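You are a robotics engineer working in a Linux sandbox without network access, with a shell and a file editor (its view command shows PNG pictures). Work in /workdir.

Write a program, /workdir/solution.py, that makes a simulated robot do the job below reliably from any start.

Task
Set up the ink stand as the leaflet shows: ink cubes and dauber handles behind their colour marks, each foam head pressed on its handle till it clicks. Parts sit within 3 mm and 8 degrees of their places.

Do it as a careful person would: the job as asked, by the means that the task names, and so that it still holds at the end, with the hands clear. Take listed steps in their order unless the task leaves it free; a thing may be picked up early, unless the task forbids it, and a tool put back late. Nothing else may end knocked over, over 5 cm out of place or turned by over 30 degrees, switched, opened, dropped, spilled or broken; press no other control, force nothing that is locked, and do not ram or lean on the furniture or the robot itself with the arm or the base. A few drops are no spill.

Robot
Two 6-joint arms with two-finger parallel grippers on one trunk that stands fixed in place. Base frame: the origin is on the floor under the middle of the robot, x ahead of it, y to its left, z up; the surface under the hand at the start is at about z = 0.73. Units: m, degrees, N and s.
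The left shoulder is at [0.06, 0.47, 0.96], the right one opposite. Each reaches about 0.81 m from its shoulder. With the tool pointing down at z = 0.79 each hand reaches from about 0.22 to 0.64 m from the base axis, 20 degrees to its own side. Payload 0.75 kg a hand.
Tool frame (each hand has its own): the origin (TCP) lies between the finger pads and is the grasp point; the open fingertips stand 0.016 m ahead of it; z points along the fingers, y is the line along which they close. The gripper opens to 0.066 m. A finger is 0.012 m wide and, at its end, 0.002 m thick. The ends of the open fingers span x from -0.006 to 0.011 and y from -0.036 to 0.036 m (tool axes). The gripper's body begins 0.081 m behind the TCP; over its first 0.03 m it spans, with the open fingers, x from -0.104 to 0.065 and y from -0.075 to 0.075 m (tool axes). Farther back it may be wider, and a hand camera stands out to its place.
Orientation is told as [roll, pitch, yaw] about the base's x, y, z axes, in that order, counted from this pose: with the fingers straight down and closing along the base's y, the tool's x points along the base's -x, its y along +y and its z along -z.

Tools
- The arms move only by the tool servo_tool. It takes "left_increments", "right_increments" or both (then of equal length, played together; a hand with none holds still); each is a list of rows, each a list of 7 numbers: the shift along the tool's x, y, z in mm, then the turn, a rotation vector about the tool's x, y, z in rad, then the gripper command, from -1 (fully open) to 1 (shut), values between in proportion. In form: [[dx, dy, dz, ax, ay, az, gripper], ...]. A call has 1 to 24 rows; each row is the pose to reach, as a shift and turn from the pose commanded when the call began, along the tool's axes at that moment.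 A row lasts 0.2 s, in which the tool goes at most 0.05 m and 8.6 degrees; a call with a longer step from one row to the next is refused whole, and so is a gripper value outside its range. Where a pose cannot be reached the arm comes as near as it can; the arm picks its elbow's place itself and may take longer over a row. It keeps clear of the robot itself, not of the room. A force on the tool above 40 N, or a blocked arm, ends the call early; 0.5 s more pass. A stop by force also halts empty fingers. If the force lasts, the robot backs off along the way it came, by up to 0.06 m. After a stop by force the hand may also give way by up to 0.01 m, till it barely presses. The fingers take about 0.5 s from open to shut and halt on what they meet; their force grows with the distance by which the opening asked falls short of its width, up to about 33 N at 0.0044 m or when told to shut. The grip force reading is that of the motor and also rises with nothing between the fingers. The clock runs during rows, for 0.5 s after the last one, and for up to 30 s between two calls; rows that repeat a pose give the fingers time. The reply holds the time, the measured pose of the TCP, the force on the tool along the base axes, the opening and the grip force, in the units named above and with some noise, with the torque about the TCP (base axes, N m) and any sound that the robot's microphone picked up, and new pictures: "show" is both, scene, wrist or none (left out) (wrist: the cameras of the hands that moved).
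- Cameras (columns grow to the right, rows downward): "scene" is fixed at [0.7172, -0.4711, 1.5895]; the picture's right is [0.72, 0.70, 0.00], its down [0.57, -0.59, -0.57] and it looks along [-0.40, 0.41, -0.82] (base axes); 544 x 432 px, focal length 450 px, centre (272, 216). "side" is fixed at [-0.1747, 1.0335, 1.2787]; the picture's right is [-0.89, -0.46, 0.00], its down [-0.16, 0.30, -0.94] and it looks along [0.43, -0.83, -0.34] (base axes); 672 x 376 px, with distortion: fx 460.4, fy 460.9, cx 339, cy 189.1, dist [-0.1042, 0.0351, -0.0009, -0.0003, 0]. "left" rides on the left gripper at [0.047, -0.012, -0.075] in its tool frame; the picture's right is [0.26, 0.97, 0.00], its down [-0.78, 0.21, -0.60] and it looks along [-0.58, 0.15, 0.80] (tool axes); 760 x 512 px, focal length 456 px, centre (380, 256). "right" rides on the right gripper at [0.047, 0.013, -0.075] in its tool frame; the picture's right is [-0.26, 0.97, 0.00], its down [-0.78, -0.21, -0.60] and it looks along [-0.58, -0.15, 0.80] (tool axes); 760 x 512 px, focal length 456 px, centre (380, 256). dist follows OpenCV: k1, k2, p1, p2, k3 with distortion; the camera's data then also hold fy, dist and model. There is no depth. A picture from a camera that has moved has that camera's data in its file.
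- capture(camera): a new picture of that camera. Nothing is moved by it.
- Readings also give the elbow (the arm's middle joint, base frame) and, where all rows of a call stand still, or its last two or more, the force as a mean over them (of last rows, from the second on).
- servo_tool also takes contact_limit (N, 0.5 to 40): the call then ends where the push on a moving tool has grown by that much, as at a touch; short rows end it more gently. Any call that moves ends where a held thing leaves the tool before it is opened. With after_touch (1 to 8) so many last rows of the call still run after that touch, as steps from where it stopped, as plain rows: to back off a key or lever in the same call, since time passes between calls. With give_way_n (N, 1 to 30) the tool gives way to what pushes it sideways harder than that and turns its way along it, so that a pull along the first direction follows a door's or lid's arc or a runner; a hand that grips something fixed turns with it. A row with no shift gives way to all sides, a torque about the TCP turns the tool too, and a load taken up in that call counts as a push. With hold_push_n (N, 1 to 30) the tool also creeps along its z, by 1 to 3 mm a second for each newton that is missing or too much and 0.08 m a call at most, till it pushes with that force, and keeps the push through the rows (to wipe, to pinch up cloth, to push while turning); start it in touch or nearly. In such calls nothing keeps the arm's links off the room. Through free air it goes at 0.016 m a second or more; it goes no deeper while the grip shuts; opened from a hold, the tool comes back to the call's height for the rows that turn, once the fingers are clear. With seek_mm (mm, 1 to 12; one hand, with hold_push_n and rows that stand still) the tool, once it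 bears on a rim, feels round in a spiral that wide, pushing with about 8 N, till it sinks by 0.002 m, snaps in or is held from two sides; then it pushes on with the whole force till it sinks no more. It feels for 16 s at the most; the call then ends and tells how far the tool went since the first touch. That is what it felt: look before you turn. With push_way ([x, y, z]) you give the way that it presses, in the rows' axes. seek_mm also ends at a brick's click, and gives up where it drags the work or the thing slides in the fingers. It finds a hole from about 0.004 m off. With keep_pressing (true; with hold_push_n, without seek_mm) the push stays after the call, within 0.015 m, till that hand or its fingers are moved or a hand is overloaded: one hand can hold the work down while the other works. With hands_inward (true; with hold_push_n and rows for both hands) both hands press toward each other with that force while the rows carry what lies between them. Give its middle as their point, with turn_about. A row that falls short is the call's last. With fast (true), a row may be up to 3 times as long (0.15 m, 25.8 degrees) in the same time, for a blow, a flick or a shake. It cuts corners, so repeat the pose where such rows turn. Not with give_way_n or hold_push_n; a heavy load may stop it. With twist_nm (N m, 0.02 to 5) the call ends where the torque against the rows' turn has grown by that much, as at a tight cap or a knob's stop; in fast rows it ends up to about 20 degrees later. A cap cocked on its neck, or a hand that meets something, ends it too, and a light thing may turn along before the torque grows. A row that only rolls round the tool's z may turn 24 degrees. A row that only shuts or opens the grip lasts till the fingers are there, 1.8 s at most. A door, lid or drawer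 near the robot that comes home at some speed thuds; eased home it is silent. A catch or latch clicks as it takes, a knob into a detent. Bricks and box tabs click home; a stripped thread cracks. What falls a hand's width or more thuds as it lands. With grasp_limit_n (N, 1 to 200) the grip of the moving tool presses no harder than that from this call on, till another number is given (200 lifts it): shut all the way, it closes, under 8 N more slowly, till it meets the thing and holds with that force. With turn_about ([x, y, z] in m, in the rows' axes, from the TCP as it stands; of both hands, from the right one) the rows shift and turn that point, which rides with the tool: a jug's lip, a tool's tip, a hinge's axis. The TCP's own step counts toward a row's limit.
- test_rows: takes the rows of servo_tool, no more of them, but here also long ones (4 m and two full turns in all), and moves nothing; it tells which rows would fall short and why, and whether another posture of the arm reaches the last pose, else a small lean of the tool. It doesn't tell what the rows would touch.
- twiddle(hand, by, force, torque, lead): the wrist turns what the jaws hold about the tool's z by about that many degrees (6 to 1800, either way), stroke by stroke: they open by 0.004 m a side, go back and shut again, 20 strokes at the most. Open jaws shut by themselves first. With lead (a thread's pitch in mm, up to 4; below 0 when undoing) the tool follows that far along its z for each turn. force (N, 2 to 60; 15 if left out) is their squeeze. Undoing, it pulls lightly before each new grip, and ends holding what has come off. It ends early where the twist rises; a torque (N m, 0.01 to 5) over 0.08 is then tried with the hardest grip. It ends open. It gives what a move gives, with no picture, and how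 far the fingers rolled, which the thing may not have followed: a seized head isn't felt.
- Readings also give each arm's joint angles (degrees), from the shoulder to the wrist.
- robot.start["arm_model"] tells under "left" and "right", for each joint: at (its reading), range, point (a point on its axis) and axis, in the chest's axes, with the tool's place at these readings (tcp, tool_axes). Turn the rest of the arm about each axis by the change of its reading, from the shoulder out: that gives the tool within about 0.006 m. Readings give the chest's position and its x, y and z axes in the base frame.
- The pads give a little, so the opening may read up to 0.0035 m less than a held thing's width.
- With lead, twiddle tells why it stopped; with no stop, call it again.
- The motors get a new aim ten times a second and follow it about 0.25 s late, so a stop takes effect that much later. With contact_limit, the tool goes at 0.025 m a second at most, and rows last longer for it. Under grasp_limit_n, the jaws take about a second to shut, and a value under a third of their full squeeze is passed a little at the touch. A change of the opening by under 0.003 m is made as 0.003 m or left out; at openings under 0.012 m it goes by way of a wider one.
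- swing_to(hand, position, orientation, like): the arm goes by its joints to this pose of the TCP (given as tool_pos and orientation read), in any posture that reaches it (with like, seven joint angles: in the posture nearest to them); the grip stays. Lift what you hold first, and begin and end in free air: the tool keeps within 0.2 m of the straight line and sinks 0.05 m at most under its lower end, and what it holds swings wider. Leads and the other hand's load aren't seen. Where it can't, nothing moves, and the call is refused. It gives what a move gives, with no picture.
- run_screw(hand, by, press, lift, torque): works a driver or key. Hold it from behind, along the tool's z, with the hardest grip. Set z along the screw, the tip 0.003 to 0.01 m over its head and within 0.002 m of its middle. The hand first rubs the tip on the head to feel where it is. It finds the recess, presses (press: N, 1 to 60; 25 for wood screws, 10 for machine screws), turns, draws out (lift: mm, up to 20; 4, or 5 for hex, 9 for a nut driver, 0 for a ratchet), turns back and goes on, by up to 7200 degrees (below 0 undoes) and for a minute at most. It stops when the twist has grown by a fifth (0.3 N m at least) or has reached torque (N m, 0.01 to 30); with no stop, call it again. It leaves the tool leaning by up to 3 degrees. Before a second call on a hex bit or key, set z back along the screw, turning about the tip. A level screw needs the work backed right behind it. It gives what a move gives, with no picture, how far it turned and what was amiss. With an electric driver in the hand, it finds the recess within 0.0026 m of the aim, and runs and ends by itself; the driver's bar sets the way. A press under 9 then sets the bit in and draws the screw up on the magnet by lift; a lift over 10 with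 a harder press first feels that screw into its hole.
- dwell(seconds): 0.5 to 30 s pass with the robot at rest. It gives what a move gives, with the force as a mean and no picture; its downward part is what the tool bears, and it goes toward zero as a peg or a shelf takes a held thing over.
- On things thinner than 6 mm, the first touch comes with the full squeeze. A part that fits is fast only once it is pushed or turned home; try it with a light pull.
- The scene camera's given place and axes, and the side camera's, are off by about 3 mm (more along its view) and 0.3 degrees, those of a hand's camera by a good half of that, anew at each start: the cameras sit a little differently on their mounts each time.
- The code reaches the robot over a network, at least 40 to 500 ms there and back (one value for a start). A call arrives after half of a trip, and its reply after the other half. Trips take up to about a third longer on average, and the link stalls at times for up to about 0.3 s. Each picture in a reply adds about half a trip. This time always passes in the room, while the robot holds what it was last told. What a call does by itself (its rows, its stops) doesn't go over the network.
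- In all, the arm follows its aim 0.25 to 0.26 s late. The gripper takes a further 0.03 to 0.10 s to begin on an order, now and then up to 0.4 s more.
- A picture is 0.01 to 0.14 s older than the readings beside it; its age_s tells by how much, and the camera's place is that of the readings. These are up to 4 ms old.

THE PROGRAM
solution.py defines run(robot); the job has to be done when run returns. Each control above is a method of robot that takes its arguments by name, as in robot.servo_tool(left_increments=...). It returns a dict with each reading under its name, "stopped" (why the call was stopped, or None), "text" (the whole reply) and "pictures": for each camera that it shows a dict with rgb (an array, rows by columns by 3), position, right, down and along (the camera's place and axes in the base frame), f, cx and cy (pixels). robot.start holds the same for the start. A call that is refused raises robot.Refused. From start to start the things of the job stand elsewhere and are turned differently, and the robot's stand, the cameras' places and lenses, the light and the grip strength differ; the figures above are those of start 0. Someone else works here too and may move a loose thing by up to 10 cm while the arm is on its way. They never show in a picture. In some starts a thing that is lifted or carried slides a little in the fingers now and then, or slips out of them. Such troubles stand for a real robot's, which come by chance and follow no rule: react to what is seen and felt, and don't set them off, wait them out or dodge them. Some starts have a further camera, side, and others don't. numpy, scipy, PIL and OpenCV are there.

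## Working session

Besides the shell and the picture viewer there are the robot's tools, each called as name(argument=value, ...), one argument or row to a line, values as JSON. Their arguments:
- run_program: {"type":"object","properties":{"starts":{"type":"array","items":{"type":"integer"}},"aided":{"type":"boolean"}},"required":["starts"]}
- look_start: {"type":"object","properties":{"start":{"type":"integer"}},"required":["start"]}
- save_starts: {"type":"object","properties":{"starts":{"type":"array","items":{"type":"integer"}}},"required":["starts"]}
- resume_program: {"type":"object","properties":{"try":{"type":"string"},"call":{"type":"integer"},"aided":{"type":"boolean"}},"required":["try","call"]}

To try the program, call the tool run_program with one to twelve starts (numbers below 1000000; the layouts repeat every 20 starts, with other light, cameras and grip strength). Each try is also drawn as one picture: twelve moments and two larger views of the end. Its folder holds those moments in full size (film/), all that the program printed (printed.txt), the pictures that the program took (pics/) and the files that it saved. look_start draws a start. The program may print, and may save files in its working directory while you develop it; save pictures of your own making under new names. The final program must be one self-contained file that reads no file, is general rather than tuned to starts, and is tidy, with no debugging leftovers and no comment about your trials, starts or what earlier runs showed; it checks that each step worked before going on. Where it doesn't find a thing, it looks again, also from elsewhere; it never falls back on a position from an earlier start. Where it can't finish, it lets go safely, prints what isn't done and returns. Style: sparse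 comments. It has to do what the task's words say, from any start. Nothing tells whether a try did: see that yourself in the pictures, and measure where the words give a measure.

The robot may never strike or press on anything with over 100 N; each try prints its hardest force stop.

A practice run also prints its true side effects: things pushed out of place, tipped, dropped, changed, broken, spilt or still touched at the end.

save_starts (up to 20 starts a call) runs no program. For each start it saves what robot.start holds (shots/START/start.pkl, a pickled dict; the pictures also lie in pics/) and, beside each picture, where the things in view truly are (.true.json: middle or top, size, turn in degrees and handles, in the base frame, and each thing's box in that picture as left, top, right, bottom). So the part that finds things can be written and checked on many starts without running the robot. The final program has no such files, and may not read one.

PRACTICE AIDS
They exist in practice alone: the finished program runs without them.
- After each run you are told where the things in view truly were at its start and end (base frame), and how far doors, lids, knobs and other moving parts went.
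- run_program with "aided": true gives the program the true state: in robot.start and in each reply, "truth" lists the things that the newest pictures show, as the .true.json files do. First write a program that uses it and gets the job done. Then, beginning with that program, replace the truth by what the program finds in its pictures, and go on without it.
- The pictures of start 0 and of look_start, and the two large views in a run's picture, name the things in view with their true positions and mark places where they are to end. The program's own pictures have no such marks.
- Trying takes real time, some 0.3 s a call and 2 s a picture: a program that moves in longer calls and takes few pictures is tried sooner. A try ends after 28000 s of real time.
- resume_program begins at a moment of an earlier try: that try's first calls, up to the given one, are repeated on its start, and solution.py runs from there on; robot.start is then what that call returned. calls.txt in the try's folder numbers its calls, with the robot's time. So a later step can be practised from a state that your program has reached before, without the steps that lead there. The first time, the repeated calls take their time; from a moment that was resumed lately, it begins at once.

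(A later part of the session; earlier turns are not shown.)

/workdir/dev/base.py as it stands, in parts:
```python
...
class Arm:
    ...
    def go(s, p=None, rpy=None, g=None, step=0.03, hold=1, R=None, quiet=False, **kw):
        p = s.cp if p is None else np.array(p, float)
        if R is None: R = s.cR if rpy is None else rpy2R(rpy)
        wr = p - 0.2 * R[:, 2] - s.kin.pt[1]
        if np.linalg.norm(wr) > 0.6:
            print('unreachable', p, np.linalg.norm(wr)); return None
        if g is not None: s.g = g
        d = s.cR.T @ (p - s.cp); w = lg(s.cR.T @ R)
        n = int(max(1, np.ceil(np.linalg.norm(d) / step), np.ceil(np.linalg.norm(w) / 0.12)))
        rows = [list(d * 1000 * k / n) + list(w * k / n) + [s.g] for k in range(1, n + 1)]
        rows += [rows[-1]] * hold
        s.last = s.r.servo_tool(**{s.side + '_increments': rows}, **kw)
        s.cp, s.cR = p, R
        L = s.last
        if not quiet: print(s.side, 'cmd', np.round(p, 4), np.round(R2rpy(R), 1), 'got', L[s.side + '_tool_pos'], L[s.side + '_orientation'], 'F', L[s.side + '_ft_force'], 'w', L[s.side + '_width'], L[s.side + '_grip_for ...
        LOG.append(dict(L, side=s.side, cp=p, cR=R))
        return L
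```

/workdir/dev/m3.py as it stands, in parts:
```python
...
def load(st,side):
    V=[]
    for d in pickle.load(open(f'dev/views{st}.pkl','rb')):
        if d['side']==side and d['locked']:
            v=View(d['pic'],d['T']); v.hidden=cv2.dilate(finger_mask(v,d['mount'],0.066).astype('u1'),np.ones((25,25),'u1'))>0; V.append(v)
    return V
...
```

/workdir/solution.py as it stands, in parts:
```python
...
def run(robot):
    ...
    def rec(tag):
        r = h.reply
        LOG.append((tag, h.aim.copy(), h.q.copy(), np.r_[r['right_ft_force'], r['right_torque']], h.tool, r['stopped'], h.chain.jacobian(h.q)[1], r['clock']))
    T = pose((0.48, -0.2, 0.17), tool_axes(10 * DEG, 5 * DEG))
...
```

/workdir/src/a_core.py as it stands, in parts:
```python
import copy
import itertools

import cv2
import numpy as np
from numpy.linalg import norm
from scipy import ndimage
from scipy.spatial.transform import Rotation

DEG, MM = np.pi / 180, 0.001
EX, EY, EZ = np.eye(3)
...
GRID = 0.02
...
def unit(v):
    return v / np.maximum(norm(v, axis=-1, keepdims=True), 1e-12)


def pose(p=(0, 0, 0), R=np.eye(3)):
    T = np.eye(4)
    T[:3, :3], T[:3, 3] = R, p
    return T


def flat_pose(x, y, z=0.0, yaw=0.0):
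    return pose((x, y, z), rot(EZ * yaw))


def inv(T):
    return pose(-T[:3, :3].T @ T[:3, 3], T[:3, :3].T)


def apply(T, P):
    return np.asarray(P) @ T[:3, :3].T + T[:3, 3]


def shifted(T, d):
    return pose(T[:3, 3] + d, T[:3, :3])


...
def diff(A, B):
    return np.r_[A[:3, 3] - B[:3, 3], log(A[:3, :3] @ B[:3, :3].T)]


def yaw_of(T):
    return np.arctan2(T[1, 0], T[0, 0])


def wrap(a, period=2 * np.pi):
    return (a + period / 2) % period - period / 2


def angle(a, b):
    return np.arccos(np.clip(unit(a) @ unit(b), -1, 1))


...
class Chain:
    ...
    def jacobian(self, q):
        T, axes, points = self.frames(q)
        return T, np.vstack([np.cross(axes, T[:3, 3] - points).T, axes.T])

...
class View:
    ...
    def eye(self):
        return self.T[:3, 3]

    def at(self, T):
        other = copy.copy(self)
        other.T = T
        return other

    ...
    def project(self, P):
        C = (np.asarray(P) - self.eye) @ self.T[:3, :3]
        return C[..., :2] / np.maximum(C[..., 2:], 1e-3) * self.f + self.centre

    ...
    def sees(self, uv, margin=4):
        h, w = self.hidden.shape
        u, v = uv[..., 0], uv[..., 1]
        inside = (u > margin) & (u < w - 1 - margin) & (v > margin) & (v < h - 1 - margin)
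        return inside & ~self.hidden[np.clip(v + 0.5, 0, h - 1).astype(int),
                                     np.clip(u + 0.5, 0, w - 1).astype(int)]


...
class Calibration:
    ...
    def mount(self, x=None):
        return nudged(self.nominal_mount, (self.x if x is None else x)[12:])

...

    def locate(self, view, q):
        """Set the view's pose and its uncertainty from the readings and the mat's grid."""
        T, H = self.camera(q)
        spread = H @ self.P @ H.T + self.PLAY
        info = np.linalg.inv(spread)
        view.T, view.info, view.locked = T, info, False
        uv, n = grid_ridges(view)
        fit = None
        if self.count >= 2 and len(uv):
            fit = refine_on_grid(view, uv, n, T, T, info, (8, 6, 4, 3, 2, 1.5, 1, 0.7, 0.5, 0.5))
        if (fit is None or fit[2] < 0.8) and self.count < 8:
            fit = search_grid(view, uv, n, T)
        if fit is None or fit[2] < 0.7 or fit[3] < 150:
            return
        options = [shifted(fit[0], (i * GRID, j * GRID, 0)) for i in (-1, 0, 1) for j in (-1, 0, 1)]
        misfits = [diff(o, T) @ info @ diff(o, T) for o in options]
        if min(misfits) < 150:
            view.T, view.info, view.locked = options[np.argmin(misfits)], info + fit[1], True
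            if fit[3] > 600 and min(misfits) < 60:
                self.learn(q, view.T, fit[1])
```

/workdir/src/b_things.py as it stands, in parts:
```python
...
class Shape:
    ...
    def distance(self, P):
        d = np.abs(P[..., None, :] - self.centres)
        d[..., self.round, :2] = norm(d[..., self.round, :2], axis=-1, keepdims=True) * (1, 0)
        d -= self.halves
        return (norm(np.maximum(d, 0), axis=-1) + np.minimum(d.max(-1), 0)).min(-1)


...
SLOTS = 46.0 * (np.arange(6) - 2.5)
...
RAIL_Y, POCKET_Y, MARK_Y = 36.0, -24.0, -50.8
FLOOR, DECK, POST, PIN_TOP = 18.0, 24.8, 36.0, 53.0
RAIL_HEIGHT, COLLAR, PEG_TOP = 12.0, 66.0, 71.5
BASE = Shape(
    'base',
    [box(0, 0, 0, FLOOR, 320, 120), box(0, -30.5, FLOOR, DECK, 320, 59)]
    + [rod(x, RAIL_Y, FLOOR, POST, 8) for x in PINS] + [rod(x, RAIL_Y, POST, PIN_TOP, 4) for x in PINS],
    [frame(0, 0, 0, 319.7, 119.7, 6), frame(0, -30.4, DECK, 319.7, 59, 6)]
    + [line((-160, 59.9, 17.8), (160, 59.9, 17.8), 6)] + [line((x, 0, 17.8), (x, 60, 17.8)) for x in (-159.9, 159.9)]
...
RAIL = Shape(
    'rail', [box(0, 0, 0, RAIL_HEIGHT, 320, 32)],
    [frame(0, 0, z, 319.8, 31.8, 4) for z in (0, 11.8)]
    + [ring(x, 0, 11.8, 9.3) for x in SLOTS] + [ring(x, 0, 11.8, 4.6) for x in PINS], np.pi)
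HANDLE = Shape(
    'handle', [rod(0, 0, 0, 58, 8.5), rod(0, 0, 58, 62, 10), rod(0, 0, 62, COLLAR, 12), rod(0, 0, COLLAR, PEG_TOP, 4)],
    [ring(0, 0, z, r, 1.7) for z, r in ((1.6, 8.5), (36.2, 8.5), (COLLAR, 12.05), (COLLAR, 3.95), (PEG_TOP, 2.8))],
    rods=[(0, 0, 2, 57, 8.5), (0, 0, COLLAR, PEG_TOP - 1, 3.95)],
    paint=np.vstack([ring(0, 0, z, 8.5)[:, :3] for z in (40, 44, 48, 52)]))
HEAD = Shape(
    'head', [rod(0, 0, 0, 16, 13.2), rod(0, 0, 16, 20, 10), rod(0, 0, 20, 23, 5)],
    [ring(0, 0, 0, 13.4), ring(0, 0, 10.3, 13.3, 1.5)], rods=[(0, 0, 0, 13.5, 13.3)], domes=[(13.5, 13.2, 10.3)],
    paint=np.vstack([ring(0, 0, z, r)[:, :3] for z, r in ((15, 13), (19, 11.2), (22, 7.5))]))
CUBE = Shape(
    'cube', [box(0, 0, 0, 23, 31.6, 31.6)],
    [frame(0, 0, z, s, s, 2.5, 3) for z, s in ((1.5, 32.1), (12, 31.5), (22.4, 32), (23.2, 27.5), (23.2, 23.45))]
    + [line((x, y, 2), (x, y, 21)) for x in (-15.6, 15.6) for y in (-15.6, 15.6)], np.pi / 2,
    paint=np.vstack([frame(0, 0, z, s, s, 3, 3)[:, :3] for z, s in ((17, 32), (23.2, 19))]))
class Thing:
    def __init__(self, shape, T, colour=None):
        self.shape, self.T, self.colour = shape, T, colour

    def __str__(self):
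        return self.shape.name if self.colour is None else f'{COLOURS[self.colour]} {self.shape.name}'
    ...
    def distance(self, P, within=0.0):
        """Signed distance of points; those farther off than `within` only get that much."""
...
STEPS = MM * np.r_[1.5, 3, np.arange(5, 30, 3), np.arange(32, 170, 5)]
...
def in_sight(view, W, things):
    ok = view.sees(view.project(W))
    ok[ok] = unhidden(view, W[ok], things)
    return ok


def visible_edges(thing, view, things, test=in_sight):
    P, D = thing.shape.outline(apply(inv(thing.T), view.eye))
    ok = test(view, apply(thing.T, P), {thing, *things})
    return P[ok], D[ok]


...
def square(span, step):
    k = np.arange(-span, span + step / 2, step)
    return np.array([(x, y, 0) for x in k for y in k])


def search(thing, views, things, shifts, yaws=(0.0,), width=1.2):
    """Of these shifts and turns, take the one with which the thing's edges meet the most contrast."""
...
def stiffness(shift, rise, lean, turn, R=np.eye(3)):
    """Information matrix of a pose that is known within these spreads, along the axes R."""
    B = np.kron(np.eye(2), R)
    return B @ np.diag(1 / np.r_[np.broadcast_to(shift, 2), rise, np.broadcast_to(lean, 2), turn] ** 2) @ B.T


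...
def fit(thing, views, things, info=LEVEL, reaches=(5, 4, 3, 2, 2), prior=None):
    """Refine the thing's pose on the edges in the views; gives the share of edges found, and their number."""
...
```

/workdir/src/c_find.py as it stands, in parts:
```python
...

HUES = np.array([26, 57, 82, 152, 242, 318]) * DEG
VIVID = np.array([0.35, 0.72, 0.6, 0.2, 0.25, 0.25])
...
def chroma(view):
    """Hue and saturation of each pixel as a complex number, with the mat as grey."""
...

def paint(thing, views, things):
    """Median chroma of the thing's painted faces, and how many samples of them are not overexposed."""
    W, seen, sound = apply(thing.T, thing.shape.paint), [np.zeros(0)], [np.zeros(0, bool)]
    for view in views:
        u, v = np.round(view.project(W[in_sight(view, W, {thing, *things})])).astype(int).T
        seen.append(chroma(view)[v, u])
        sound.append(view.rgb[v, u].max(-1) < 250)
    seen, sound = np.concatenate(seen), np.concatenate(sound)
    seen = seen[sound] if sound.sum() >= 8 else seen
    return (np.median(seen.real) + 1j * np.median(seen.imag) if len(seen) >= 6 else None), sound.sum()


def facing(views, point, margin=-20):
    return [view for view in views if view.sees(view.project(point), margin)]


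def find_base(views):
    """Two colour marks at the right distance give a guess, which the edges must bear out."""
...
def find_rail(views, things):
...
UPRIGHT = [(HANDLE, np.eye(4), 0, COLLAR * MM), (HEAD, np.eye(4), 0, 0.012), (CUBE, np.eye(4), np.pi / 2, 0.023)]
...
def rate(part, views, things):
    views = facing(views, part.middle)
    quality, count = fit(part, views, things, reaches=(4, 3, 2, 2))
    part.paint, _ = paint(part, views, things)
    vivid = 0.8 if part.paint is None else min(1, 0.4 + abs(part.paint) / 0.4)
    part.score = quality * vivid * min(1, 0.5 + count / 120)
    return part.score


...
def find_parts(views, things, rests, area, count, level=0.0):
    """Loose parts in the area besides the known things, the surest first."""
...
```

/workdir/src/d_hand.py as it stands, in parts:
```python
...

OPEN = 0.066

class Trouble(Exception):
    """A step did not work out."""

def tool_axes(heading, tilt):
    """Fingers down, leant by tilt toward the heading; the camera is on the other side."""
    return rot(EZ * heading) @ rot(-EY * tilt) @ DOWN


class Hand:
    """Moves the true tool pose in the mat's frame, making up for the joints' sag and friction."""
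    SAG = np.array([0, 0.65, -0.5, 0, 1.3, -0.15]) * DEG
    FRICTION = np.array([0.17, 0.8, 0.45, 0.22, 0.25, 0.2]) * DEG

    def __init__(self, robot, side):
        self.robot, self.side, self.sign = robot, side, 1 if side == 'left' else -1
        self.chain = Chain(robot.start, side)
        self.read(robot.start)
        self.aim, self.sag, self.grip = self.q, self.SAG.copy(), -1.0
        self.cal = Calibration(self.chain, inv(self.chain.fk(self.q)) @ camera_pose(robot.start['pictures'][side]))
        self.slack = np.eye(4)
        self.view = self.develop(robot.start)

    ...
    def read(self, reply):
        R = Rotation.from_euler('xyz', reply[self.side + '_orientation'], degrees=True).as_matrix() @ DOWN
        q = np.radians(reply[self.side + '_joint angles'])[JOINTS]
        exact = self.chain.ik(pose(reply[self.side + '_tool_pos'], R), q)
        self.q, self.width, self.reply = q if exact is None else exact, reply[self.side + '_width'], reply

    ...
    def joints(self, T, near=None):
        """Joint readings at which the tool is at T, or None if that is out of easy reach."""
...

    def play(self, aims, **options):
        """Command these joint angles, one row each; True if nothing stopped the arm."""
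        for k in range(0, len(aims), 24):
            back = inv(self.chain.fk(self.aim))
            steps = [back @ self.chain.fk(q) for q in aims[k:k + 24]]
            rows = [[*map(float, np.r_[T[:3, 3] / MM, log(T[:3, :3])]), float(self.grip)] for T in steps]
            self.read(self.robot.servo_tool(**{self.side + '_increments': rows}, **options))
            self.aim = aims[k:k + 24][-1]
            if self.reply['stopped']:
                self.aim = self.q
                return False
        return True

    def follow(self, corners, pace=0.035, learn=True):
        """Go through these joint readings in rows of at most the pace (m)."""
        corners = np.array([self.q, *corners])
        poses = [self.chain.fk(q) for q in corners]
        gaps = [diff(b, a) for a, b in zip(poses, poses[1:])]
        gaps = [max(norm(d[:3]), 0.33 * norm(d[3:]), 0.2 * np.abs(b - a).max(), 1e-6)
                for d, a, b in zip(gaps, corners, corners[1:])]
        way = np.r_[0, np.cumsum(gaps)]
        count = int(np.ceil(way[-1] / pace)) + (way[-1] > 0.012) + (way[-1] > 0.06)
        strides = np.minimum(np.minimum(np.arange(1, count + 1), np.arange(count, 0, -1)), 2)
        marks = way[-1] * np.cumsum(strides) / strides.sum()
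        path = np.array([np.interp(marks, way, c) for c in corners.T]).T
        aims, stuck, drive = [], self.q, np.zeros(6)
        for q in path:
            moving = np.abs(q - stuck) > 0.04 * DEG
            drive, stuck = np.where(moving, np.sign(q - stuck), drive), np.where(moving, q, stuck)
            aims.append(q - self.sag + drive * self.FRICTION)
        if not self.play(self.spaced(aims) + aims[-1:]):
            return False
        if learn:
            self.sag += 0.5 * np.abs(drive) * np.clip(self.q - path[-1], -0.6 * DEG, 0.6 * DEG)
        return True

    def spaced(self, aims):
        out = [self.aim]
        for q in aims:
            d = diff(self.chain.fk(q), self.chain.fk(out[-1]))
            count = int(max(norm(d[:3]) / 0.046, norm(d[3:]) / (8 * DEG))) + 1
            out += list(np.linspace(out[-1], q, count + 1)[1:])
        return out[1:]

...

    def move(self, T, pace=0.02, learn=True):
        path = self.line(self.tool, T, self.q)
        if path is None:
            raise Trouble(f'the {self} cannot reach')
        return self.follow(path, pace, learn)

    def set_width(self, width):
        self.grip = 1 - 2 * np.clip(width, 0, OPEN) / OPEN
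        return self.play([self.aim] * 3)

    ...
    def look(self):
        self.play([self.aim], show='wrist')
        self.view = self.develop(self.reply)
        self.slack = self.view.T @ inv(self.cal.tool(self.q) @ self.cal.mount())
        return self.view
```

View /workdir/v/a.png

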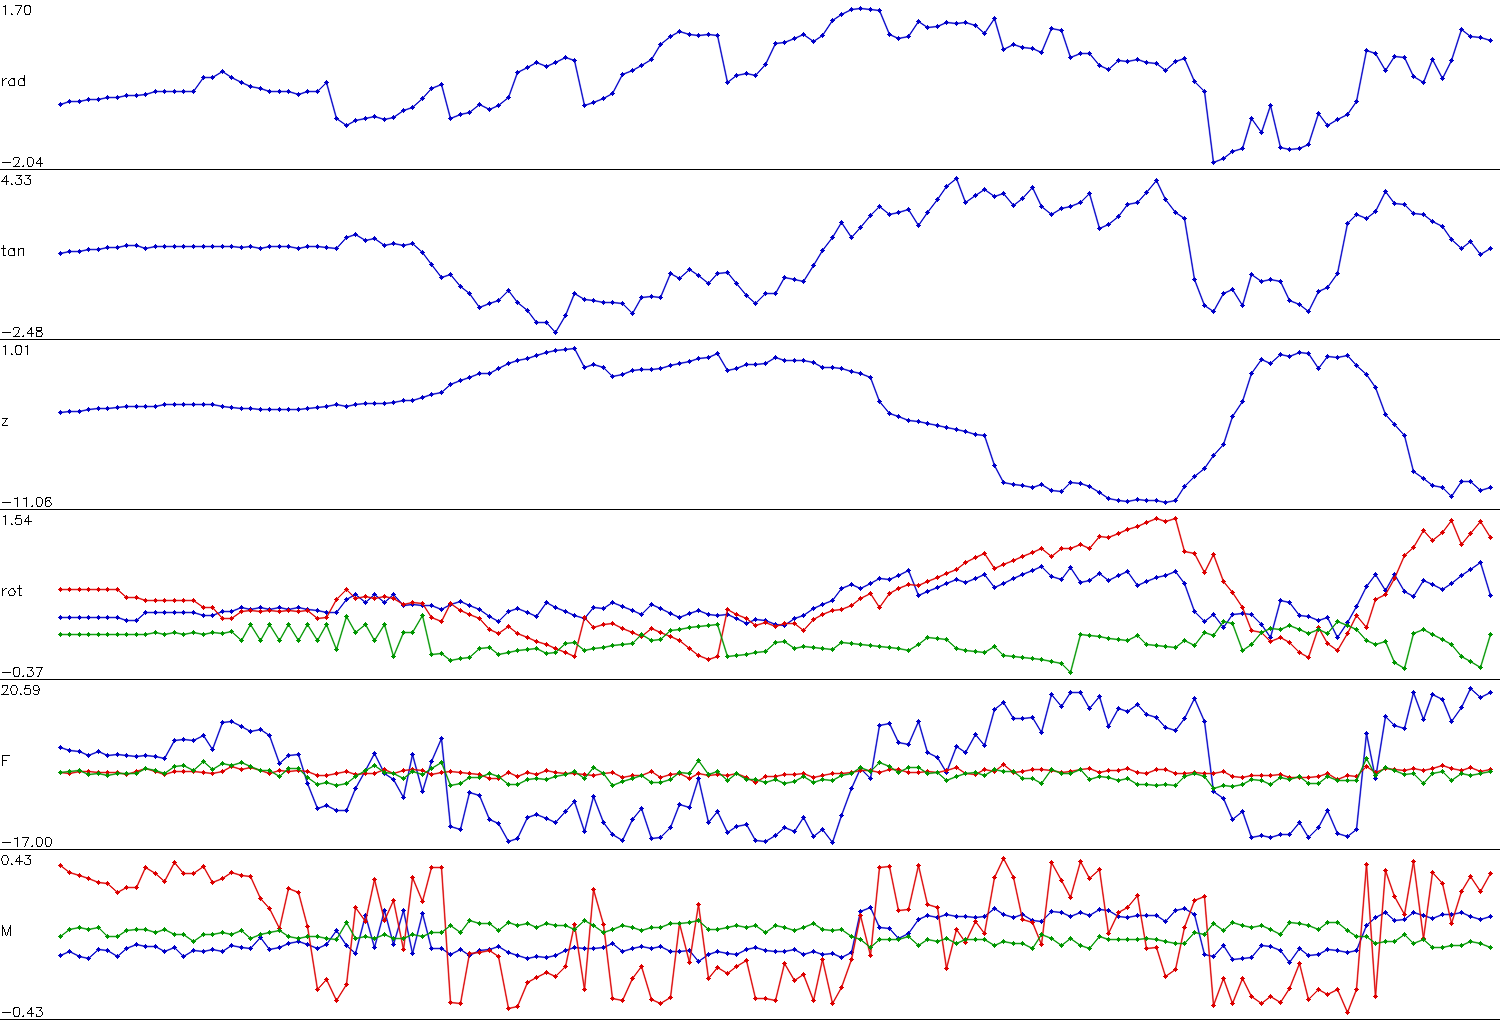

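```bash
cd /workdir && python - <<'EOF'
s=open('src/b_things.py').read()
s=s.replace("""        self.shape, self.T, self.colour = shape, T, colour
""","""        self.shape, self.T, self.colour = shape, T, colour
        self.seated, self.paint, self.score = False, None, 0.0
""")
open('src/b_things.py','w').write(s)
s=open('src/c_find.py').read()
s=s.replace("HUES = np.array([26, 57, 82, 152, 242, 318]) * DEG","HUES = np.array([26, 52, 78, 147, 247, 318]) * DEG")
i=s.index('def paint('); j=s.index('def facing')
s=s[:i]+'''def paint(thing, views, things):
    """Median chroma of the thing's painted faces, if they are in plain sight."""
    W, seen, sound = apply(thing.T, thing.shape.paint), [np.zeros(0)], [np.zeros(0, bool)]
    steps = STEPS[:10, None]
    for view in views:
        plain = (thing.distance(W + steps[..., None] * unit(view.eye - W), 0.01) > 0.27 * steps - MM).all(0)
        u, v = np.round(view.project(W[plain & in_sight(view, W, things)])).astype(int).T
        seen.append(chroma(view)[v, u])
        sound.append(view.rgb[v, u].max(-1) < 250)
    seen, sound = np.concatenate(seen), np.concatenate(sound)
    seen = seen[sound] if sound.sum() >= 8 else seen
    return np.median(seen.real) + 1j * np.median(seen.imag) if len(seen) >= 6 else None


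'''+s[j:]
s=s.replace("part.paint, _ = paint(part, views, things)","part.paint = paint(part, views, [t for t in things if t is not part])")
open('src/c_find.py','w').write(s)

s=open('src/d_hand.py').read()
s=s.replace('''    def set_width(self, width):''','''    def settle(self, T, tolerance, point=np.zeros(3), tries=5):
        """Go to T till the point (tool frame) is within the tolerance sideways, and twice that in height."""
        for _ in range(tries):
            self.move(T)
            miss = norm((apply(T, point) - apply(self.tool, point)) * (1, 1, 0.5))
            trace('  settle', mm(apply(self.tool, point) - apply(T, point)), deg(diff(self.tool, T)[3:]))  #D
            if miss < tolerance:
                return True
        return False

    def press(self, T, force):
        """Aim beyond T by as much as the soft joints need to push down with this force."""
        q = self.joints(T, self.q)
        if q is None:
            raise Trouble(f'the {self} cannot reach')
        aim = q - self.sag - force * self.chain.jacobian(q)[1][2] / self.STIFFNESS
        return self.play(self.spaced([(aim + self.aim) / 2, aim]) + [aim] * 2)

    def set_width(self, width):''')
s=s.replace("""0.25, 0.2]) * DEG
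""","""0.25, 0.2]) * DEG
    STIFFNESS = np.array([230, 230, 230, 60, 60, 60])
""")
s=s.replace("""    def play(self, aims, **options):
        \"\"\"Command these joint angles, one row each; True if nothing stopped the arm.\"\"\"
""","""    def play(self, aims, **options):
        \"\"\"Command these joint angles, one row each.\"\"\"
""")
s=s.replace("""                self.aim = self.q
                return False
        return True
""","""                self.aim = self.q
                raise Stopped(f'the {self} {self.reply["stopped"]}')
""")
s=s.replace("""        if not self.play(self.spaced(aims) + aims[-1:]):
            return False
""","""        self.play(self.spaced(aims) + aims[-1:])
""")
s=s.replace("""-0.6 * DEG, 0.6 * DEG)
        return True
""","""-0.6 * DEG, 0.6 * DEG)
""")
s=s.replace("return self.follow(path, pace, learn)","self.follow(path, pace, learn)").replace("return self.play(","self.play(")
s=s.replace('''def tool_axes(''','''class Stopped(Trouble):
    """The robot ended a move early."""


def tool_axes(''')
open('src/d_hand.py','w').write(s)
EOF
cat > src/e_plan.py <<'EOF'


# ---------------------------------------------------------------- planning grasps and ways

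def lattice(*spans, step):
    return np.array(list(itertools.product(*(np.linspace(a, b, int((b - a) / step + 1.99)) for a, b in spans))))


BODY = MM * np.vstack([lattice((-104, 65), (-75, 75), (-81, -81), step=10),
                       lattice((-104, 65), (-75, 75), (-111, -111), step=25)])
CAMERA = MM * lattice((-21, 21), (-21, 21), (-20, 0), step=11)


def hand_points(hand, width):
    """Points on the hand in its tool frame, with the room that each should have."""
    d = np.arange(0, 97, 4.0)
    x0, x1, y = np.maximum(-6 - 0.36 * d, -30), np.minimum(11 + 0.27 * d, 30), np.minimum(2 + 0.36 * d, 26)
    fingers = MM * np.vstack([np.c_[x0 + s * (x1 - x0), side * (width / MM / 2 + t * y), 16 - d] for side in (-1, 1)
                              for s, t in ((0, 0), (1, 0), (0, 1), (0.33, 1), (0.67, 1), (1, 1))])
    P = np.vstack([fingers, BODY, apply(hand.cal.nominal_mount, CAMERA)])
    return P, np.clip(-0.06 * P[:, 2], 0, 0.005)


def load_points(shape):
    P = np.vstack([c + lattice(*zip(-h, h), step=0.011) for c, h in zip(shape.centres, shape.halves)])
    return P[shape.distance(P) < 0.002]


def clearance(P, things, most=0.025):
    d, low, high = np.full(P.shape[:-1], most), P.reshape(-1, 3).min(0) - most, P.reshape(-1, 3).max(0) + most
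    for thing in things:
        corners = thing.corners
        if (corners.max(0) > low).all() and (corners.min(0) < high).all():
            d = np.minimum(d, thing.distance(P, most))
    return d


def twins(shape, T):
    """Poses of the shape that look like T."""
    return [T @ flat_pose(0, 0, 0, a) for a in np.arange(0, 2 * np.pi - 1e-6, shape.period or 20 * DEG)]


def nearest_twin(shape, T, to):
    turn = yaw_of(inv(T) @ to)
    return T @ flat_pose(0, 0, 0, turn - (wrap(turn, shape.period) if shape.period else 0))


@dataclass
class Hold:
    """How a shape is taken and put in (mm)."""
    point: tuple  # where the pads go
    depth: float  # how far the fingertips reach past that point
    width: float
    gaps: tuple  # opening beyond the width, when taking and when letting go
    entry: float  # how deep it goes into its place
    shifts: tuple = (0,)
    headings: tuple = (0,)


HOLDS = {
    BASE: Hold((0, POCKET_Y, 22.5), 3, 12.4, (16, 14), 0, headings=(90, 270)),
    RAIL: Hold((0, 0, 7), 4.5, 32, (24, 16), PIN_TOP - POST, shifts=(0, -25, 25, -50, 50, -75, 75, -100, 100)),
    HANDLE: Hold((0, 0, 64), 9, 24, (24, 12), POST + RAIL_HEIGHT - FLOOR),
    HEAD: Hold((0, 0, 7), 4.5, 26.8, (24, 10), PEG_TOP - COLLAR),
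    CUBE: Hold((0, 0, 17), 6, 32, (22, 8), DECK - FLOOR)}
TILTS = (0, 8, -8, 15, -15, 21, -22, 26, -30, 30, 34)
APPROACH = 0.04


@dataclass
class Plan:
    hand: Hand
    grasp: np.ndarray  # the tool in the thing's frame
    start: np.ndarray  # the thing where it is taken
    end: np.ndarray  # and where it is put
    cost: float


def grasps(shape):
    """Tool poses in the shape's frame, each with its cost."""
    hold, found = HOLDS[shape], []
    for tilt, shift, heading in itertools.product(TILTS, hold.shifts, hold.headings):
        grasp = pose(MM * np.add(hold.point, (shift, 0, 0)), tool_axes(heading * DEG, tilt * DEG))
        grasp = grasp @ pose(MM * np.array([-2.5, 0, hold.depth - 16]))
        if hold.depth < 7:
            grasp = shifted(grasp, EZ * MM * (8.5 * abs(np.sin(tilt * DEG)) - hold.depth * (1 - np.cos(tilt * DEG))))
        found.append(((tilt / 20) ** 2 + (shift / 65) ** 2, grasp))
    return sorted(found, key=lambda g: g[0])


def pose_cost(hand, scene, thing, poses, width):
    """Cost of passing these tool poses around the thing; infinite if out of reach or too tight."""
    stretch = max(hand.stretch(T) for T in poses)
    q = hand.joints(poses[0]) if stretch < REACH - 0.005 else None
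    if q is None or abs(q[5]) > 160 * DEG or any(hand.joints(T, q) is None for T in poses[1:]):
        return np.inf
    P, margin = hand_points(hand, width)
    W, body = np.array([apply(T, P) for T in poses]), P[:, 2] < -0.045
    room = min((scene.clearance(W, [thing]) - margin).min(), (clearance(W[0, body], [thing]) - margin[body]).min(),
               W[0, body, 2].min() - 0.005)
    if room < 0.001:
        return np.inf
    return (max(0.012 - room, 0) / 0.007) ** 2 + (max(stretch - REACH + 0.025, 0) / 0.025) ** 2 + (q[5] / 3) ** 2


def plan_move(hands, scene, thing, goal, start=None, limit=np.inf):
    """The cheapest way for one hand to take the thing and put it at the goal."""
    hold, best = HOLDS[thing.shape], None
    start = thing.T if start is None else start
    wide, narrow = ((hold.width + gap) * MM for gap in hold.gaps)
    for cost, grasp in grasps(thing.shape):
        for hand in hands:
            if cost >= limit:
                return best
            there = Thing(thing.shape, goal)
            puts = [(pose_cost(hand, scene.without(thing), there, [T @ grasp, shifted(T @ grasp, EZ * (hold.entry * MM + 0.02))], narrow), T)
                    for T in twins(thing.shape, goal)]
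            puts = [p for p in puts if cost + p[0] < limit]
            for T in twins(thing.shape, start) if puts else []:
                tool = T @ grasp
                take = pose_cost(hand, scene.without(thing), Thing(thing.shape, T),
                                 [tool, tool @ pose(-EZ * APPROACH), shifted(tool, EZ * 0.06)], wide)
                for put, end in puts:
                    turn = abs(yaw_of(inv(T) @ end))
                    total = cost + take + put + (turn / (1.0 if thing.shape.period else 2.5)) ** 2
                    if total < limit:
                        limit, best = total, Plan(hand, grasp, T, end, total)
    return best


def plan_way(hand, scene, goal, load=None):
    """Joint readings that lead up, across and down to the goal, as low as is safe."""
    P, margin = hand_points(hand, hand.width)
    if load is not None:
        L = apply(inv(hand.tool) @ load.T, load_points(load.shape))
        P, margin = np.vstack([P, L]), np.r_[margin, np.zeros(len(L))]
    here, last, best = hand.tool, hand.joints(goal), (0.003, None)
    if last is None:
        raise Trouble(f'the {hand} cannot reach')
    for height in np.arange(min(here[2, 3], goal[2, 3]), 0.26, 0.01):
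        up, down = hand.rise(here, hand.q, height), hand.rise(goal, last, height)
        count = int(np.abs(up[-1] - down[-1]).max() / (2 * DEG)) + 2
        across = np.linspace(up[-1], down[-1], count)
        poses = [hand.slack @ hand.cal.tool(q) for q in across]
        W = np.array([apply(T, P) for T in poses])
        way = np.r_[0, np.cumsum(norm(np.diff(W, axis=0), axis=-1).max(1))]
        wanted = np.clip(0.004 + 0.2 * np.minimum(way, way[-1] - way + 0.02), 0, 0.012)
        room = np.minimum(scene.clearance(W, [load]), W[..., 2]) - margin
        room = (room.min(1) - wanted).min() + 0.012
        if room > best[0]:
            best = room, [*up[1:], *across[1:-1], *down[::-1]]
        if room >= 0.012:
            break
    if best[1] is None:
        raise Trouble(f'the {hand} finds no free way')
    trace('  way', hand, 'height', mm(height), 'room', mm(best[0]))  #D
    return best[1]
EOF
python - <<'EOF'
s=open('/workdir/src/d_hand.py').read()
s=s.replace("OPEN = 0.066","OPEN, REACH = 0.066, 0.603").replace("< 0.597","< REACH")
s=s.replace('''    def move(self, T''','''    def rise(self, T, q, height):
        """Joint readings from T up to the height, drawing in toward the shoulder at the end of the reach."""
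        path = [q]
        for step in np.diff(np.linspace(T[2, 3], height, max(int(np.ceil((height - T[2, 3]) / 0.015)), 0) + 1)):
            T = shifted(T, EZ * step)
            while self.stretch(T) > REACH - MM:
                T = shifted(T, MM * unit((self.shoulder - T[:3, 3]) * (1, 1, 0)))
            q = self.joints(T, q)
            if q is None:
                break
            path.append(q)
        return path

    def move(self, T''')
open('/workdir/src/d_hand.py','w').write(s)
s=open('/workdir/src/a_core.py').read()
s=s.replace("import itertools\n","import itertools\nfrom dataclasses import dataclass\n").replace("from scipy import ndimage\n","from scipy import ndimage\nfrom scipy.optimize import linear_sum_assignment\n")
open('/workdir/src/a_core.py','w').write(s)
EOF
cat > src/f_scene.py <<'EOF'


# ---------------------------------------------------------------- what is where

class Scene:
    def __init__(self):
        self.things, self.bounds = [], None

    def get(self, shape, colour=None):
        return next((t for t in self.things if t.shape is shape and t.colour == colour), None)

    @property
    def base(self):
        return self.get(BASE)

    def without(self, thing):
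        other = copy.copy(self)
        other.things = [t for t in self.things if t is not thing]
        return other

    def place_of(self, thing):
        if thing.shape is RAIL:
            return self.base.T @ pose(MM * np.array([0, RAIL_Y, POST]))
        y, z = {HANDLE: (RAIL_Y, FLOOR), HEAD: (RAIL_Y, FLOOR + COLLAR), CUBE: (POCKET_Y, FLOOR)}[thing.shape]
        return self.base.T @ pose(MM * np.array([SLOTS[thing.colour], y, z]))

    def move_base(self, T):
        change = T @ inv(self.base.T)
        for thing in self.things:
            if thing.seated or thing.shape is BASE:
                thing.T = change @ thing.T

    def clearance(self, P, spared=()):
        """Distance to the things, to the robot's stand, and to the leaflet and whatever stands beside the mat."""
        d = clearance(P, [t for t in self.things if t not in spared])
        x, y, z = np.moveaxis(P, -1, 0)
        d = np.minimum(d, np.maximum(x - 0.19, z - 0.1))
        if self.bounds is not None:
            (_, right), (far, left) = self.bounds
            d = np.minimum(d, 0.87 * (far + 0.045 + 0.55 * z - x))
            d = np.minimum(d, np.maximum(np.minimum(y - right, left - y) + 0.075, z - 0.085))
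        return d

    def name_colours(self, shape):
        """Share out the colours that are still open among the loose parts of this shape."""
        parts = [t for t in self.things if t.shape is shape and not t.seated]
        colours = sorted(set(range(6)) - {t.colour for t in self.things if t.shape is shape and t.seated})
        spread = np.array([11, 10, 11, 22, 22, 20])[colours] * DEG
        misfit = np.array([np.full(len(colours), 3.0) if p.paint is None else
                           np.minimum((wrap(np.angle(p.paint) - HUES[colours]) / spread) ** 2, 20) for p in parts])
        for part in parts:
            part.colour = None
        if parts and colours:
            pairs = list(zip(*linear_sum_assignment(misfit + [[6 * (1 - p.score)] for p in parts])))
            for i, k in pairs:
                if misfit[i, k] < 2.5:
                    parts[i].colour = colours[k]
            if all(self.get(shape, k) for k in colours):
                self.things = [t for t in self.things if t not in parts or t.colour is not None]

    def add(self, parts):
        self.things += parts
        for shape in (HANDLE, HEAD, CUBE):
            self.name_colours(shape)

    def missing(self):
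        wanted = [(BASE, None), (RAIL, None)] + list(itertools.product((HANDLE, HEAD, CUBE), range(6)))
        return [key for key in wanted if self.get(*key) is None]

    def sight_base(self, view):
        """Follow the base, and correct the camera's height and lean by it; False if it is not where it was."""
        seen, others = copy.copy(self.base), self.without(self.base).things
        if len(visible_edges(seen, view, others)[0]) < 70:
            return True
        loose = stiffness(0.004, 0.0005, 0.15 * DEG, 1.5 * DEG)
        quality, _ = fit(seen, [view], others, loose, (8, 6, 4, 3, 2, 2))
        if quality < 0.5:
            other = copy.copy(self.base)
            search(other, [view], others, square(0.009, 0.001), np.arange(-3, 3.1, 0.5) * DEG, 2.5)
            quality, seen = max((quality, seen), (fit(other, [view], others, loose)[0], other), key=lambda f: f[0])
        trace('  base', round(quality, 2), mm(diff(seen.T, self.base.T)[:3]), deg(diff(seen.T, self.base.T)[3:]), view.locked)  #D
        if quality < 0.4:
            return False
        level = flat_pose(*seen.T[:2, 3], 0, yaw_of(seen.T))
        view.T = level @ inv(seen.T) @ view.T
        self.move_base(level)
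        return True

    def check_loose(self, view, spared):
        """Refit the loose things in sight; gives those that are gone."""
        gone = []
        for thing in self.things:
            if thing.seated or thing.shape is BASE or thing in spared or not facing([view], thing.middle, -150):
                continue
            others = self.without(thing).things
            count = len(visible_edges(thing, view, others)[0])
            share = count / len(visible_edges(thing, view, [], unhidden)[0])
            if count < 40 or share < (0.25 if thing.shape is RAIL else 0.6) or unit(view.eye - thing.middle)[2] < 0.5:
                continue
            seen = copy.copy(thing)
            quality, _ = fit(seen, [view], others, stiffness(0.002, 1e-6, 1e-5, 0.05), (6, 4, 3, 2))
            trace('  loose', thing, round(quality, 2), mm(diff(seen.T, thing.T)[:2]))  #D
            if quality < 0.33:
                gone.append(thing)
        return gone
EOF
cat > src/g_job.py <<'EOF'


# ---------------------------------------------------------------- the job

class Job:
    def __init__(self, robot):
        self.hands = [Hand(robot, side) for side in ('left', 'right')]
        self.scene, self.active, self.load = Scene(), None, None

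    # ---- moving and looking

    def park(self, hand):
        goal = pose((0.3, hand.sign * 0.44, 0.27), tool_axes(-hand.sign * 10 * DEG, 0))
        hand.follow(plan_way(hand, self.scene, goal))

    def use(self, hand):
        for other in self.hands:
            if other is not hand and self.active in (None, other):
                self.park(other)
        self.active = hand

    def travel(self, hand, goal):
        self.use(hand)
        hand.follow(plan_way(hand, self.scene, goal, self.load), 0.025 if self.load else 0.04)
        self.carry(hand)

    def carry(self, hand):
        if self.load:
            self.load.T = hand.tool @ self.held

    def look(self, hand):
        view = hand.look()
        self.carry(hand)
        if self.scene.base is not None:
            self.scene.sight_base(view)
            hand.trust(view)
            self.carry(hand)
        return view

    def explore(self, hands, cells):
        """Pictures that between them cover the cells, again and again from other sides."""
        def covered(hand, T):
            view = hand.view.at(T)
            return view.sees(view.project(cells), 25) * np.clip(4 * (unit(view.eye - cells)[:, 2] - 0.6), 0, 1)

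        options = [(hand, pose((x, hand.sign * y, 0.21), tool_axes(hand.sign * heading * DEG, tilt * DEG)))
                   for hand in hands for x in np.arange(0.28, 0.53, 0.06) for y in np.arange(0, 0.45, 0.06)
                   for heading in (-75, -40, -5, 30) for tilt in (-18, 3)]
        options = [(hand, T) for hand, T in options if hand.stretch(T) < REACH - 0.012]
        cover, need = np.array([covered(hand, T @ hand.cal.mount()) for hand, T in options]), np.ones(len(cells))
        while cover.any():
            k = np.argmax(cover @ need * [1.3 if hand is self.active else 1 for hand, _ in options])
            (hand, T), cover[k] = options[k], 0
            if hand.joints(T) is not None:
                self.travel(hand, T)
                view = self.look(hand)
                need *= 1 - 0.7 * covered(hand, view.T)
                yield view

    def survey(self):
        """Calibrate both arms on the mat, give them one frame by way of the base, and find everything."""
        views, bases = [], []
        for hand in self.hands:
            cells = lattice((0.26, 0.64), sorted((-0.05 - hand.sign * 0.06, -0.05 + hand.sign * 0.4)), (0.02, 0.02), step=0.02)
            own, base = [hand.view], None
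            for count, view in zip(range(1, 15), self.explore([hand], cells)):
                own.append(view)
                if count >= 6 and hand.cal.count >= 4:
                    for view in own:
                        hand.cal.locate(view, view.q, learn=False)
                    base = find_base([view for view in own if view.locked])
                    if base is not None:
                        break
            if base is None:
                raise Trouble('the base was not found')
            bases.append(base)
            shift = np.round((bases[0].T - base.T)[:3, 3] / GRID) * GRID
            hand.cal.x[6:9] += shift
            hand.slack = np.eye(4)
            views += [view.at(shifted(view.T, shift)) for view in own if view.locked]
        fit(bases[0], views, [])
        self.scene.things.append(bases[0])
        x, y = bases[0].T[:2, 3]
        self.area = (max(x - 0.27, 0.2), x + 0.17), (y - 0.5, y + 0.5)
        self.hunt(self.area, views)
        corners = np.vstack([thing.corners[:, :2] for thing in self.scene.things])
        self.scene.bounds = corners.min(0), corners.max(0)
        trace('survey', [(str(t), mm(t.T[:2, 3])) for t in self.scene.things])  #D

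    def hunt(self, area, views):
        """Look for whatever is missing in the area."""
        scene = self.scene
        more = self.explore(self.hands, lattice(*area, (0.02, 0.02), step=0.02))
        for _ in range(14):
            if scene.get(RAIL) is None:
                scene.things += filter(None, [find_rail(views, scene.things)])
            scene.things = [t for t in scene.things if t.colour is not None or t.shape in (BASE, RAIL)]
            scene.add(find_parts(views, scene.things, UPRIGHT, area, 8 + len(scene.missing())))
            if not scene.missing():
                return
            trace('missing', [(s.name, c) for s, c in scene.missing()])  #D
            views = views + [next(more)]

    # ---- handling

    def pick(self, thing, plan):
        hand, hold = plan.hand, HOLDS[thing.shape]
        self.use(hand)
        hand.set_width((hold.width + hold.gaps[0]) * MM)
        back = pose(-EZ * APPROACH)
        self.travel(hand, plan.start @ plan.grasp @ back)
        hand.settle(plan.start @ plan.grasp @ back, 0.004, tries=2)
        view = self.look(hand)
        self.scene.check_loose(view, [thing])
        others, thing.T = self.scene.without(thing).things, plan.start
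        quality, count = fit(thing, [view], others, stiffness(0.003, 1e-6, 1e-5, 0.1 if thing.shape.period else 1e-5), (12, 8, 5, 3, 2, 2))
        trace('target', thing, round(quality, 2), count, mm(diff(thing.T, plan.start)[:3]), view.locked)  #D
        show(view, self.scene.things)  #D
        if quality < 0.45:
            raise Trouble(f'the {thing} is not where it was')
        tool = thing.T @ plan.grasp
        hand.settle(tool @ pose(-EZ * 0.016), 0.0025, tries=3)
        hand.settle(shifted(tool, EZ * 0.003), 0.0015, tries=3)
        hand.settle(tool, 0.0012, tries=3)
        hand.set_width(0)
        trace('shut', hand.width, hand.reply[hand.side + '_grip_force'])  #D
        if abs(hand.width - hold.width * MM + 0.001) > 0.004:
            raise Trouble(f'the {thing} is not in the fingers')
        self.load, self.held = thing, inv(hand.tool) @ thing.T
        view = self.look(hand); self.sight_load(hand, view); show(view, self.scene.things)  #D

    def sight_load(self, hand, view):
        thing, tool = self.load, hand.tool
        before = thing.T
        axes = np.column_stack([np.cross(tool[:3, 1], thing.T[:3, 2]), tool[:3, 1], thing.T[:3, 2]])
        loose = stiffness(0.002, 0.0015, (0.7 * DEG, 2 * DEG), 1.5 * DEG if thing.shape.period else 1e-5, axes)
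        quality, count = fit(thing, [view], [], loose, (14, 10, 7, 5, 3, 2, 2))
        self.held = inv(tool) @ thing.T
        trace('load', thing, round(quality, 2), count, mm(diff(thing.T, before)[:3] @ axes), deg(diff(thing.T, before)[3:] @ axes), mm(apply(self.held, MM * np.array(HOLDS[thing.shape].point))))  #D
        return quality

    def sight_place(self, thing, view):
        """Where the thing has to go, by the part that takes it."""
        scene, goal = self.scene, self.scene.place_of(thing)
        taker = {HANDLE: scene.get(RAIL), HEAD: scene.get(HANDLE, thing.colour)}.get(thing.shape)
        if taker is None:
            return goal
        home = nearest_twin(taker.shape, scene.place_of(taker), taker.T)
        taker.T = home
        loose = stiffness(0.0005, 1e-6, 1e-5, 0.2 * DEG if taker.shape is RAIL else 1e-5)
        quality, count = fit(taker, [view], scene.without(taker).things, loose, (7, 5, 3, 2, 2))
        trace('taker', taker, round(quality, 2), count, mm(diff(taker.T, home)[:3]), deg(diff(taker.T, home)[5]))  #D
        return taker.T @ inv(home) @ goal

    def place(self, thing, plan):
        hand, hold = plan.hand, HOLDS[thing.shape]
        rim = hold.entry * MM
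        goal = plan.end

        def above(height):
            return shifted(goal, EZ * height) @ inv(self.held)

        self.travel(hand, above(rim + 0.014))
        for attempt in range(4):
            hand.settle(above(rim + 0.009), 0.002, self.held[:3, 3], 3)
            view = self.look(hand)
            self.sight_load(hand, view)
            goal = nearest_twin(thing.shape, self.sight_place(thing, view), thing.T)
            show(view, self.scene.things)  #D
            hand.settle(above(rim + 0.005), 0.0012, self.held[:3, 3], 4)
            hand.settle(above(rim + 0.002), 0.0007, self.held[:3, 3], 4)
            sag = hand.sag.copy()
            for depth in [d for d in (0.001, 0.004, 0.008, 0.017, 0.026) if d < rim - 0.001] + [rim]:
                hand.move(above(rim - depth))
                self.carry(hand)
                lag = thing.T[2, 3] - goal[2, 3] - rim + depth
                trace('  lower', mm(depth), mm(thing.T[:3, 3] - goal[:3, 3]), np.round(hand.reply[hand.side + '_ft_force']))  #D
                if lag > 0.004:
                    break
            if thing.shape is HEAD:
                hand.sag = sag
                for force in (6, 12, 18, 24, 30):
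                    hand.press(hand.tool, force)
                    self.carry(hand)
                    trace('  press', force, mm(thing.T[:3, 3] - goal[:3, 3]), np.round(hand.reply[hand.side + '_ft_force']), hand.reply['text'][-150:].replace('\n', ' | '))  #D
                    if 'click' in hand.reply['text']:
                        break
                hand.press(hand.tool, 0)
            view = self.look(hand); self.sight_load(hand, view); show(view, self.scene.things)  #D
            if thing.T[2, 3] - goal[2, 3] < 0.003:
                break
            hand.sag = sag
        hand.set_width((hold.width + hold.gaps[1]) * MM)
        self.load, thing.seated, thing.T = None, True, goal
        hand.move(shifted(hand.tool, EZ * (thing.corners[:, 2].max() + 0.028 - hand.tool[2, 3])))
        view = self.look(hand); show(view, self.scene.things)  #D

    def install(self, shape, colour):
        thing = self.scene.get(shape, colour)
        plan = plan_move(self.hands, self.scene, thing, self.scene.place_of(thing))
        trace('PLAN', thing, plan.hand, round(plan.cost, 2), 'tilt', deg(np.arccos(-plan.grasp[2, 2])), mm(plan.grasp[:3, 3]))  #D
        self.pick(thing, plan)
        self.place(thing, plan)

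    def work(self):
        if self.scene.base is None:
            self.survey()
        for shape, colour in [(RAIL, None)] + list(itertools.product((HANDLE, HEAD, CUBE), range(6))):
            if not self.scene.get(shape, colour).seated:
                checkpoint(self)  #D
                self.install(shape, colour)
        self.park(self.active)


def run(robot):
    job = Job(robot)
    job = resumed(job, robot)  #D
    job.work()
EOF
python - <<'EOF'
s=open('/workdir/src/d_hand.py').read()
s=s.replace("""        self.slack = self.view.T @ inv(self.cal.tool(self.q) @ self.cal.mount())
        return self.view
""","""        self.trust(self.view)
        return self.view

    def trust(self, view):
        self.slack = view.T @ inv(self.cal.tool(self.q) @ self.cal.mount())
""")
open('/workdir/src/d_hand.py','w').write(s)
s=open('/workdir/src/a_core.py').read()
s=s.replace("def locate(self, view, q):","def locate(self, view, q, learn=True):").replace("if fit[3] > 600 and min(misfits) < 60:","if learn and fit[3] > 600 and min(misfits) < 60:")
open('/workdir/src/a_core.py','w').write(s)
EOF
cat > dev/overlay.py <<'EOF'


# ---- development overlay
import pickle, os, time
np.set_printoptions(precision=2, suppress=True, linewidth=220, legacy='1.25')
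CALLS = [0]; SHOWN = [0]; T0 = time.time(); PLAYS = []
def mm(x): return np.round(np.asarray(x) * 1e3, 1)
def deg(x): return np.round(np.asarray(x) / DEG, 1)
def trace(*a):
    with open('trace.txt', 'a') as f: print(f'{CALLS[0]:4d} {time.time() - T0:4.0f}', *a, file=f)
def show(view, things):
    im = view.rgb[:, :, ::-1].copy()
    cs, _ = cv2.findContours(view.hidden.astype('u1'), cv2.RETR_LIST, cv2.CHAIN_APPROX_NONE)
    cv2.drawContours(im, cs, -1, (255, 0, 255), 1)
    for t in things:
        P, D = visible_edges(t, view, things)
        for u in view.project(apply(t.T, P)):
            cv2.circle(im, tuple((u * 16).astype(int)), 18, (255, 255, 0) if t.shape is not BASE else (255, 0, 0), -1, cv2.LINE_AA, 4)
    cv2.putText(im, str(CALLS[0]), (5, 500), 0, 0.8, (0, 255, 0), 2)
    cv2.imwrite(f'o{CALLS[0]:04d}.jpg', im, [cv2.IMWRITE_JPEG_QUALITY, 88])
    pickle.dump(dict(T=view.T, f=view.f, centre=view.centre, hidden=np.packbits(view.hidden), png=cv2.imencode('.png', view.rgb)[1],
                     things=[(t.shape.name, t.T, t.colour, t.seated) for t in things], q=getattr(view, 'q', None), side=getattr(view, 'side', None)), open(f'o{CALLS[0]:04d}.pkl', 'wb'))
SHAPES = {s.name: s for s in (BASE, RAIL, HANDLE, HEAD, CUBE)}
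class _P(pickle.Pickler):
    def persistent_id(self, o):
        if isinstance(o, Shape): return 'shape:' + o.name
        if isinstance(o, _Spy): return 'robot:'
        if isinstance(o, type) and globals().get(o.__name__) is o and o.__module__ == __name__: return 'class:' + o.__name__
def checkpoint(job):
    with open(f'state{CALLS[0]}.pkl', 'wb') as f: _P(f).dump(job)
    trace('checkpoint', CALLS[0])
def resumed(job, robot):
    path = '/workdir/dev/RESUME'
    if not os.path.exists(path): return job
    name = open(path).read().strip()
    class U(pickle.Unpickler):
        def persistent_load(self, k):
            kind, n = k.split(':')
            return SHAPES[n] if kind == 'shape' else robot if kind == 'robot' else globals()[n]
    CALLS[0] = int(name.split('state')[-1][:-4])
    return U(open('/workdir/' + name, 'rb')).load()
class _Spy:
    def __init__(self, robot): self._r = robot
    def __getattr__(self, k):
        v = getattr(self._r, k)
        if k in ('start', 'Refused'): return v
        def call(*a, **kw):
            CALLS[0] += 1
            r = v(*a, **kw)
            if r.get('stopped'): trace('STOP', r['stopped'])
            heard = [l for l in r['text'].split('\n') if 'sound' in l or 'heard' in l]
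            if heard: trace('SOUND', heard)
            return r
        return call
_follow = Hand.follow
def _f(self, corners, *a, **k):
    q0, sag = self.q, self.sag.copy()
    _follow(self, corners, *a, **k)
    with open('moves.pkl', 'ab') as f: pickle.dump((CALLS[0], self.side, q0, np.array(corners), self.aim, self.q, sag, self.reply[self.side + '_ft_force']), f)
Hand.follow = _f
if os.path.exists('/workdir/dev/RESUME'):
    _init = Hand.__init__
    Hand.__init__ = lambda self, robot, side: None
_run = run
def run(robot):
    _run(_Spy(robot))
EOF
cat > build.sh <<'EOF'
#!/bin/bash
# ./build.sh [final | runs/NNN_startS/stateK.pkl]
cd /workdir; rm -f dev/RESUME
if [ "$1" = final ]; then cat src/*.py | grep -v '#D$' > solution.py
else cat src/*.py dev/overlay.py > solution.py; [ -n "$1" ] && echo $1 > dev/RESUME; fi
python -c "compile(open('solution.py').read(),'s','exec')"
EOF
chmod +x build.sh; ./build.sh; python -c "exec(open('solution.py').read()); print(len(BODY), len(load_points(RAIL)), len(load_points(HANDLE)), len(load_points(HEAD)))"
```

```text
344 372 77 54
```

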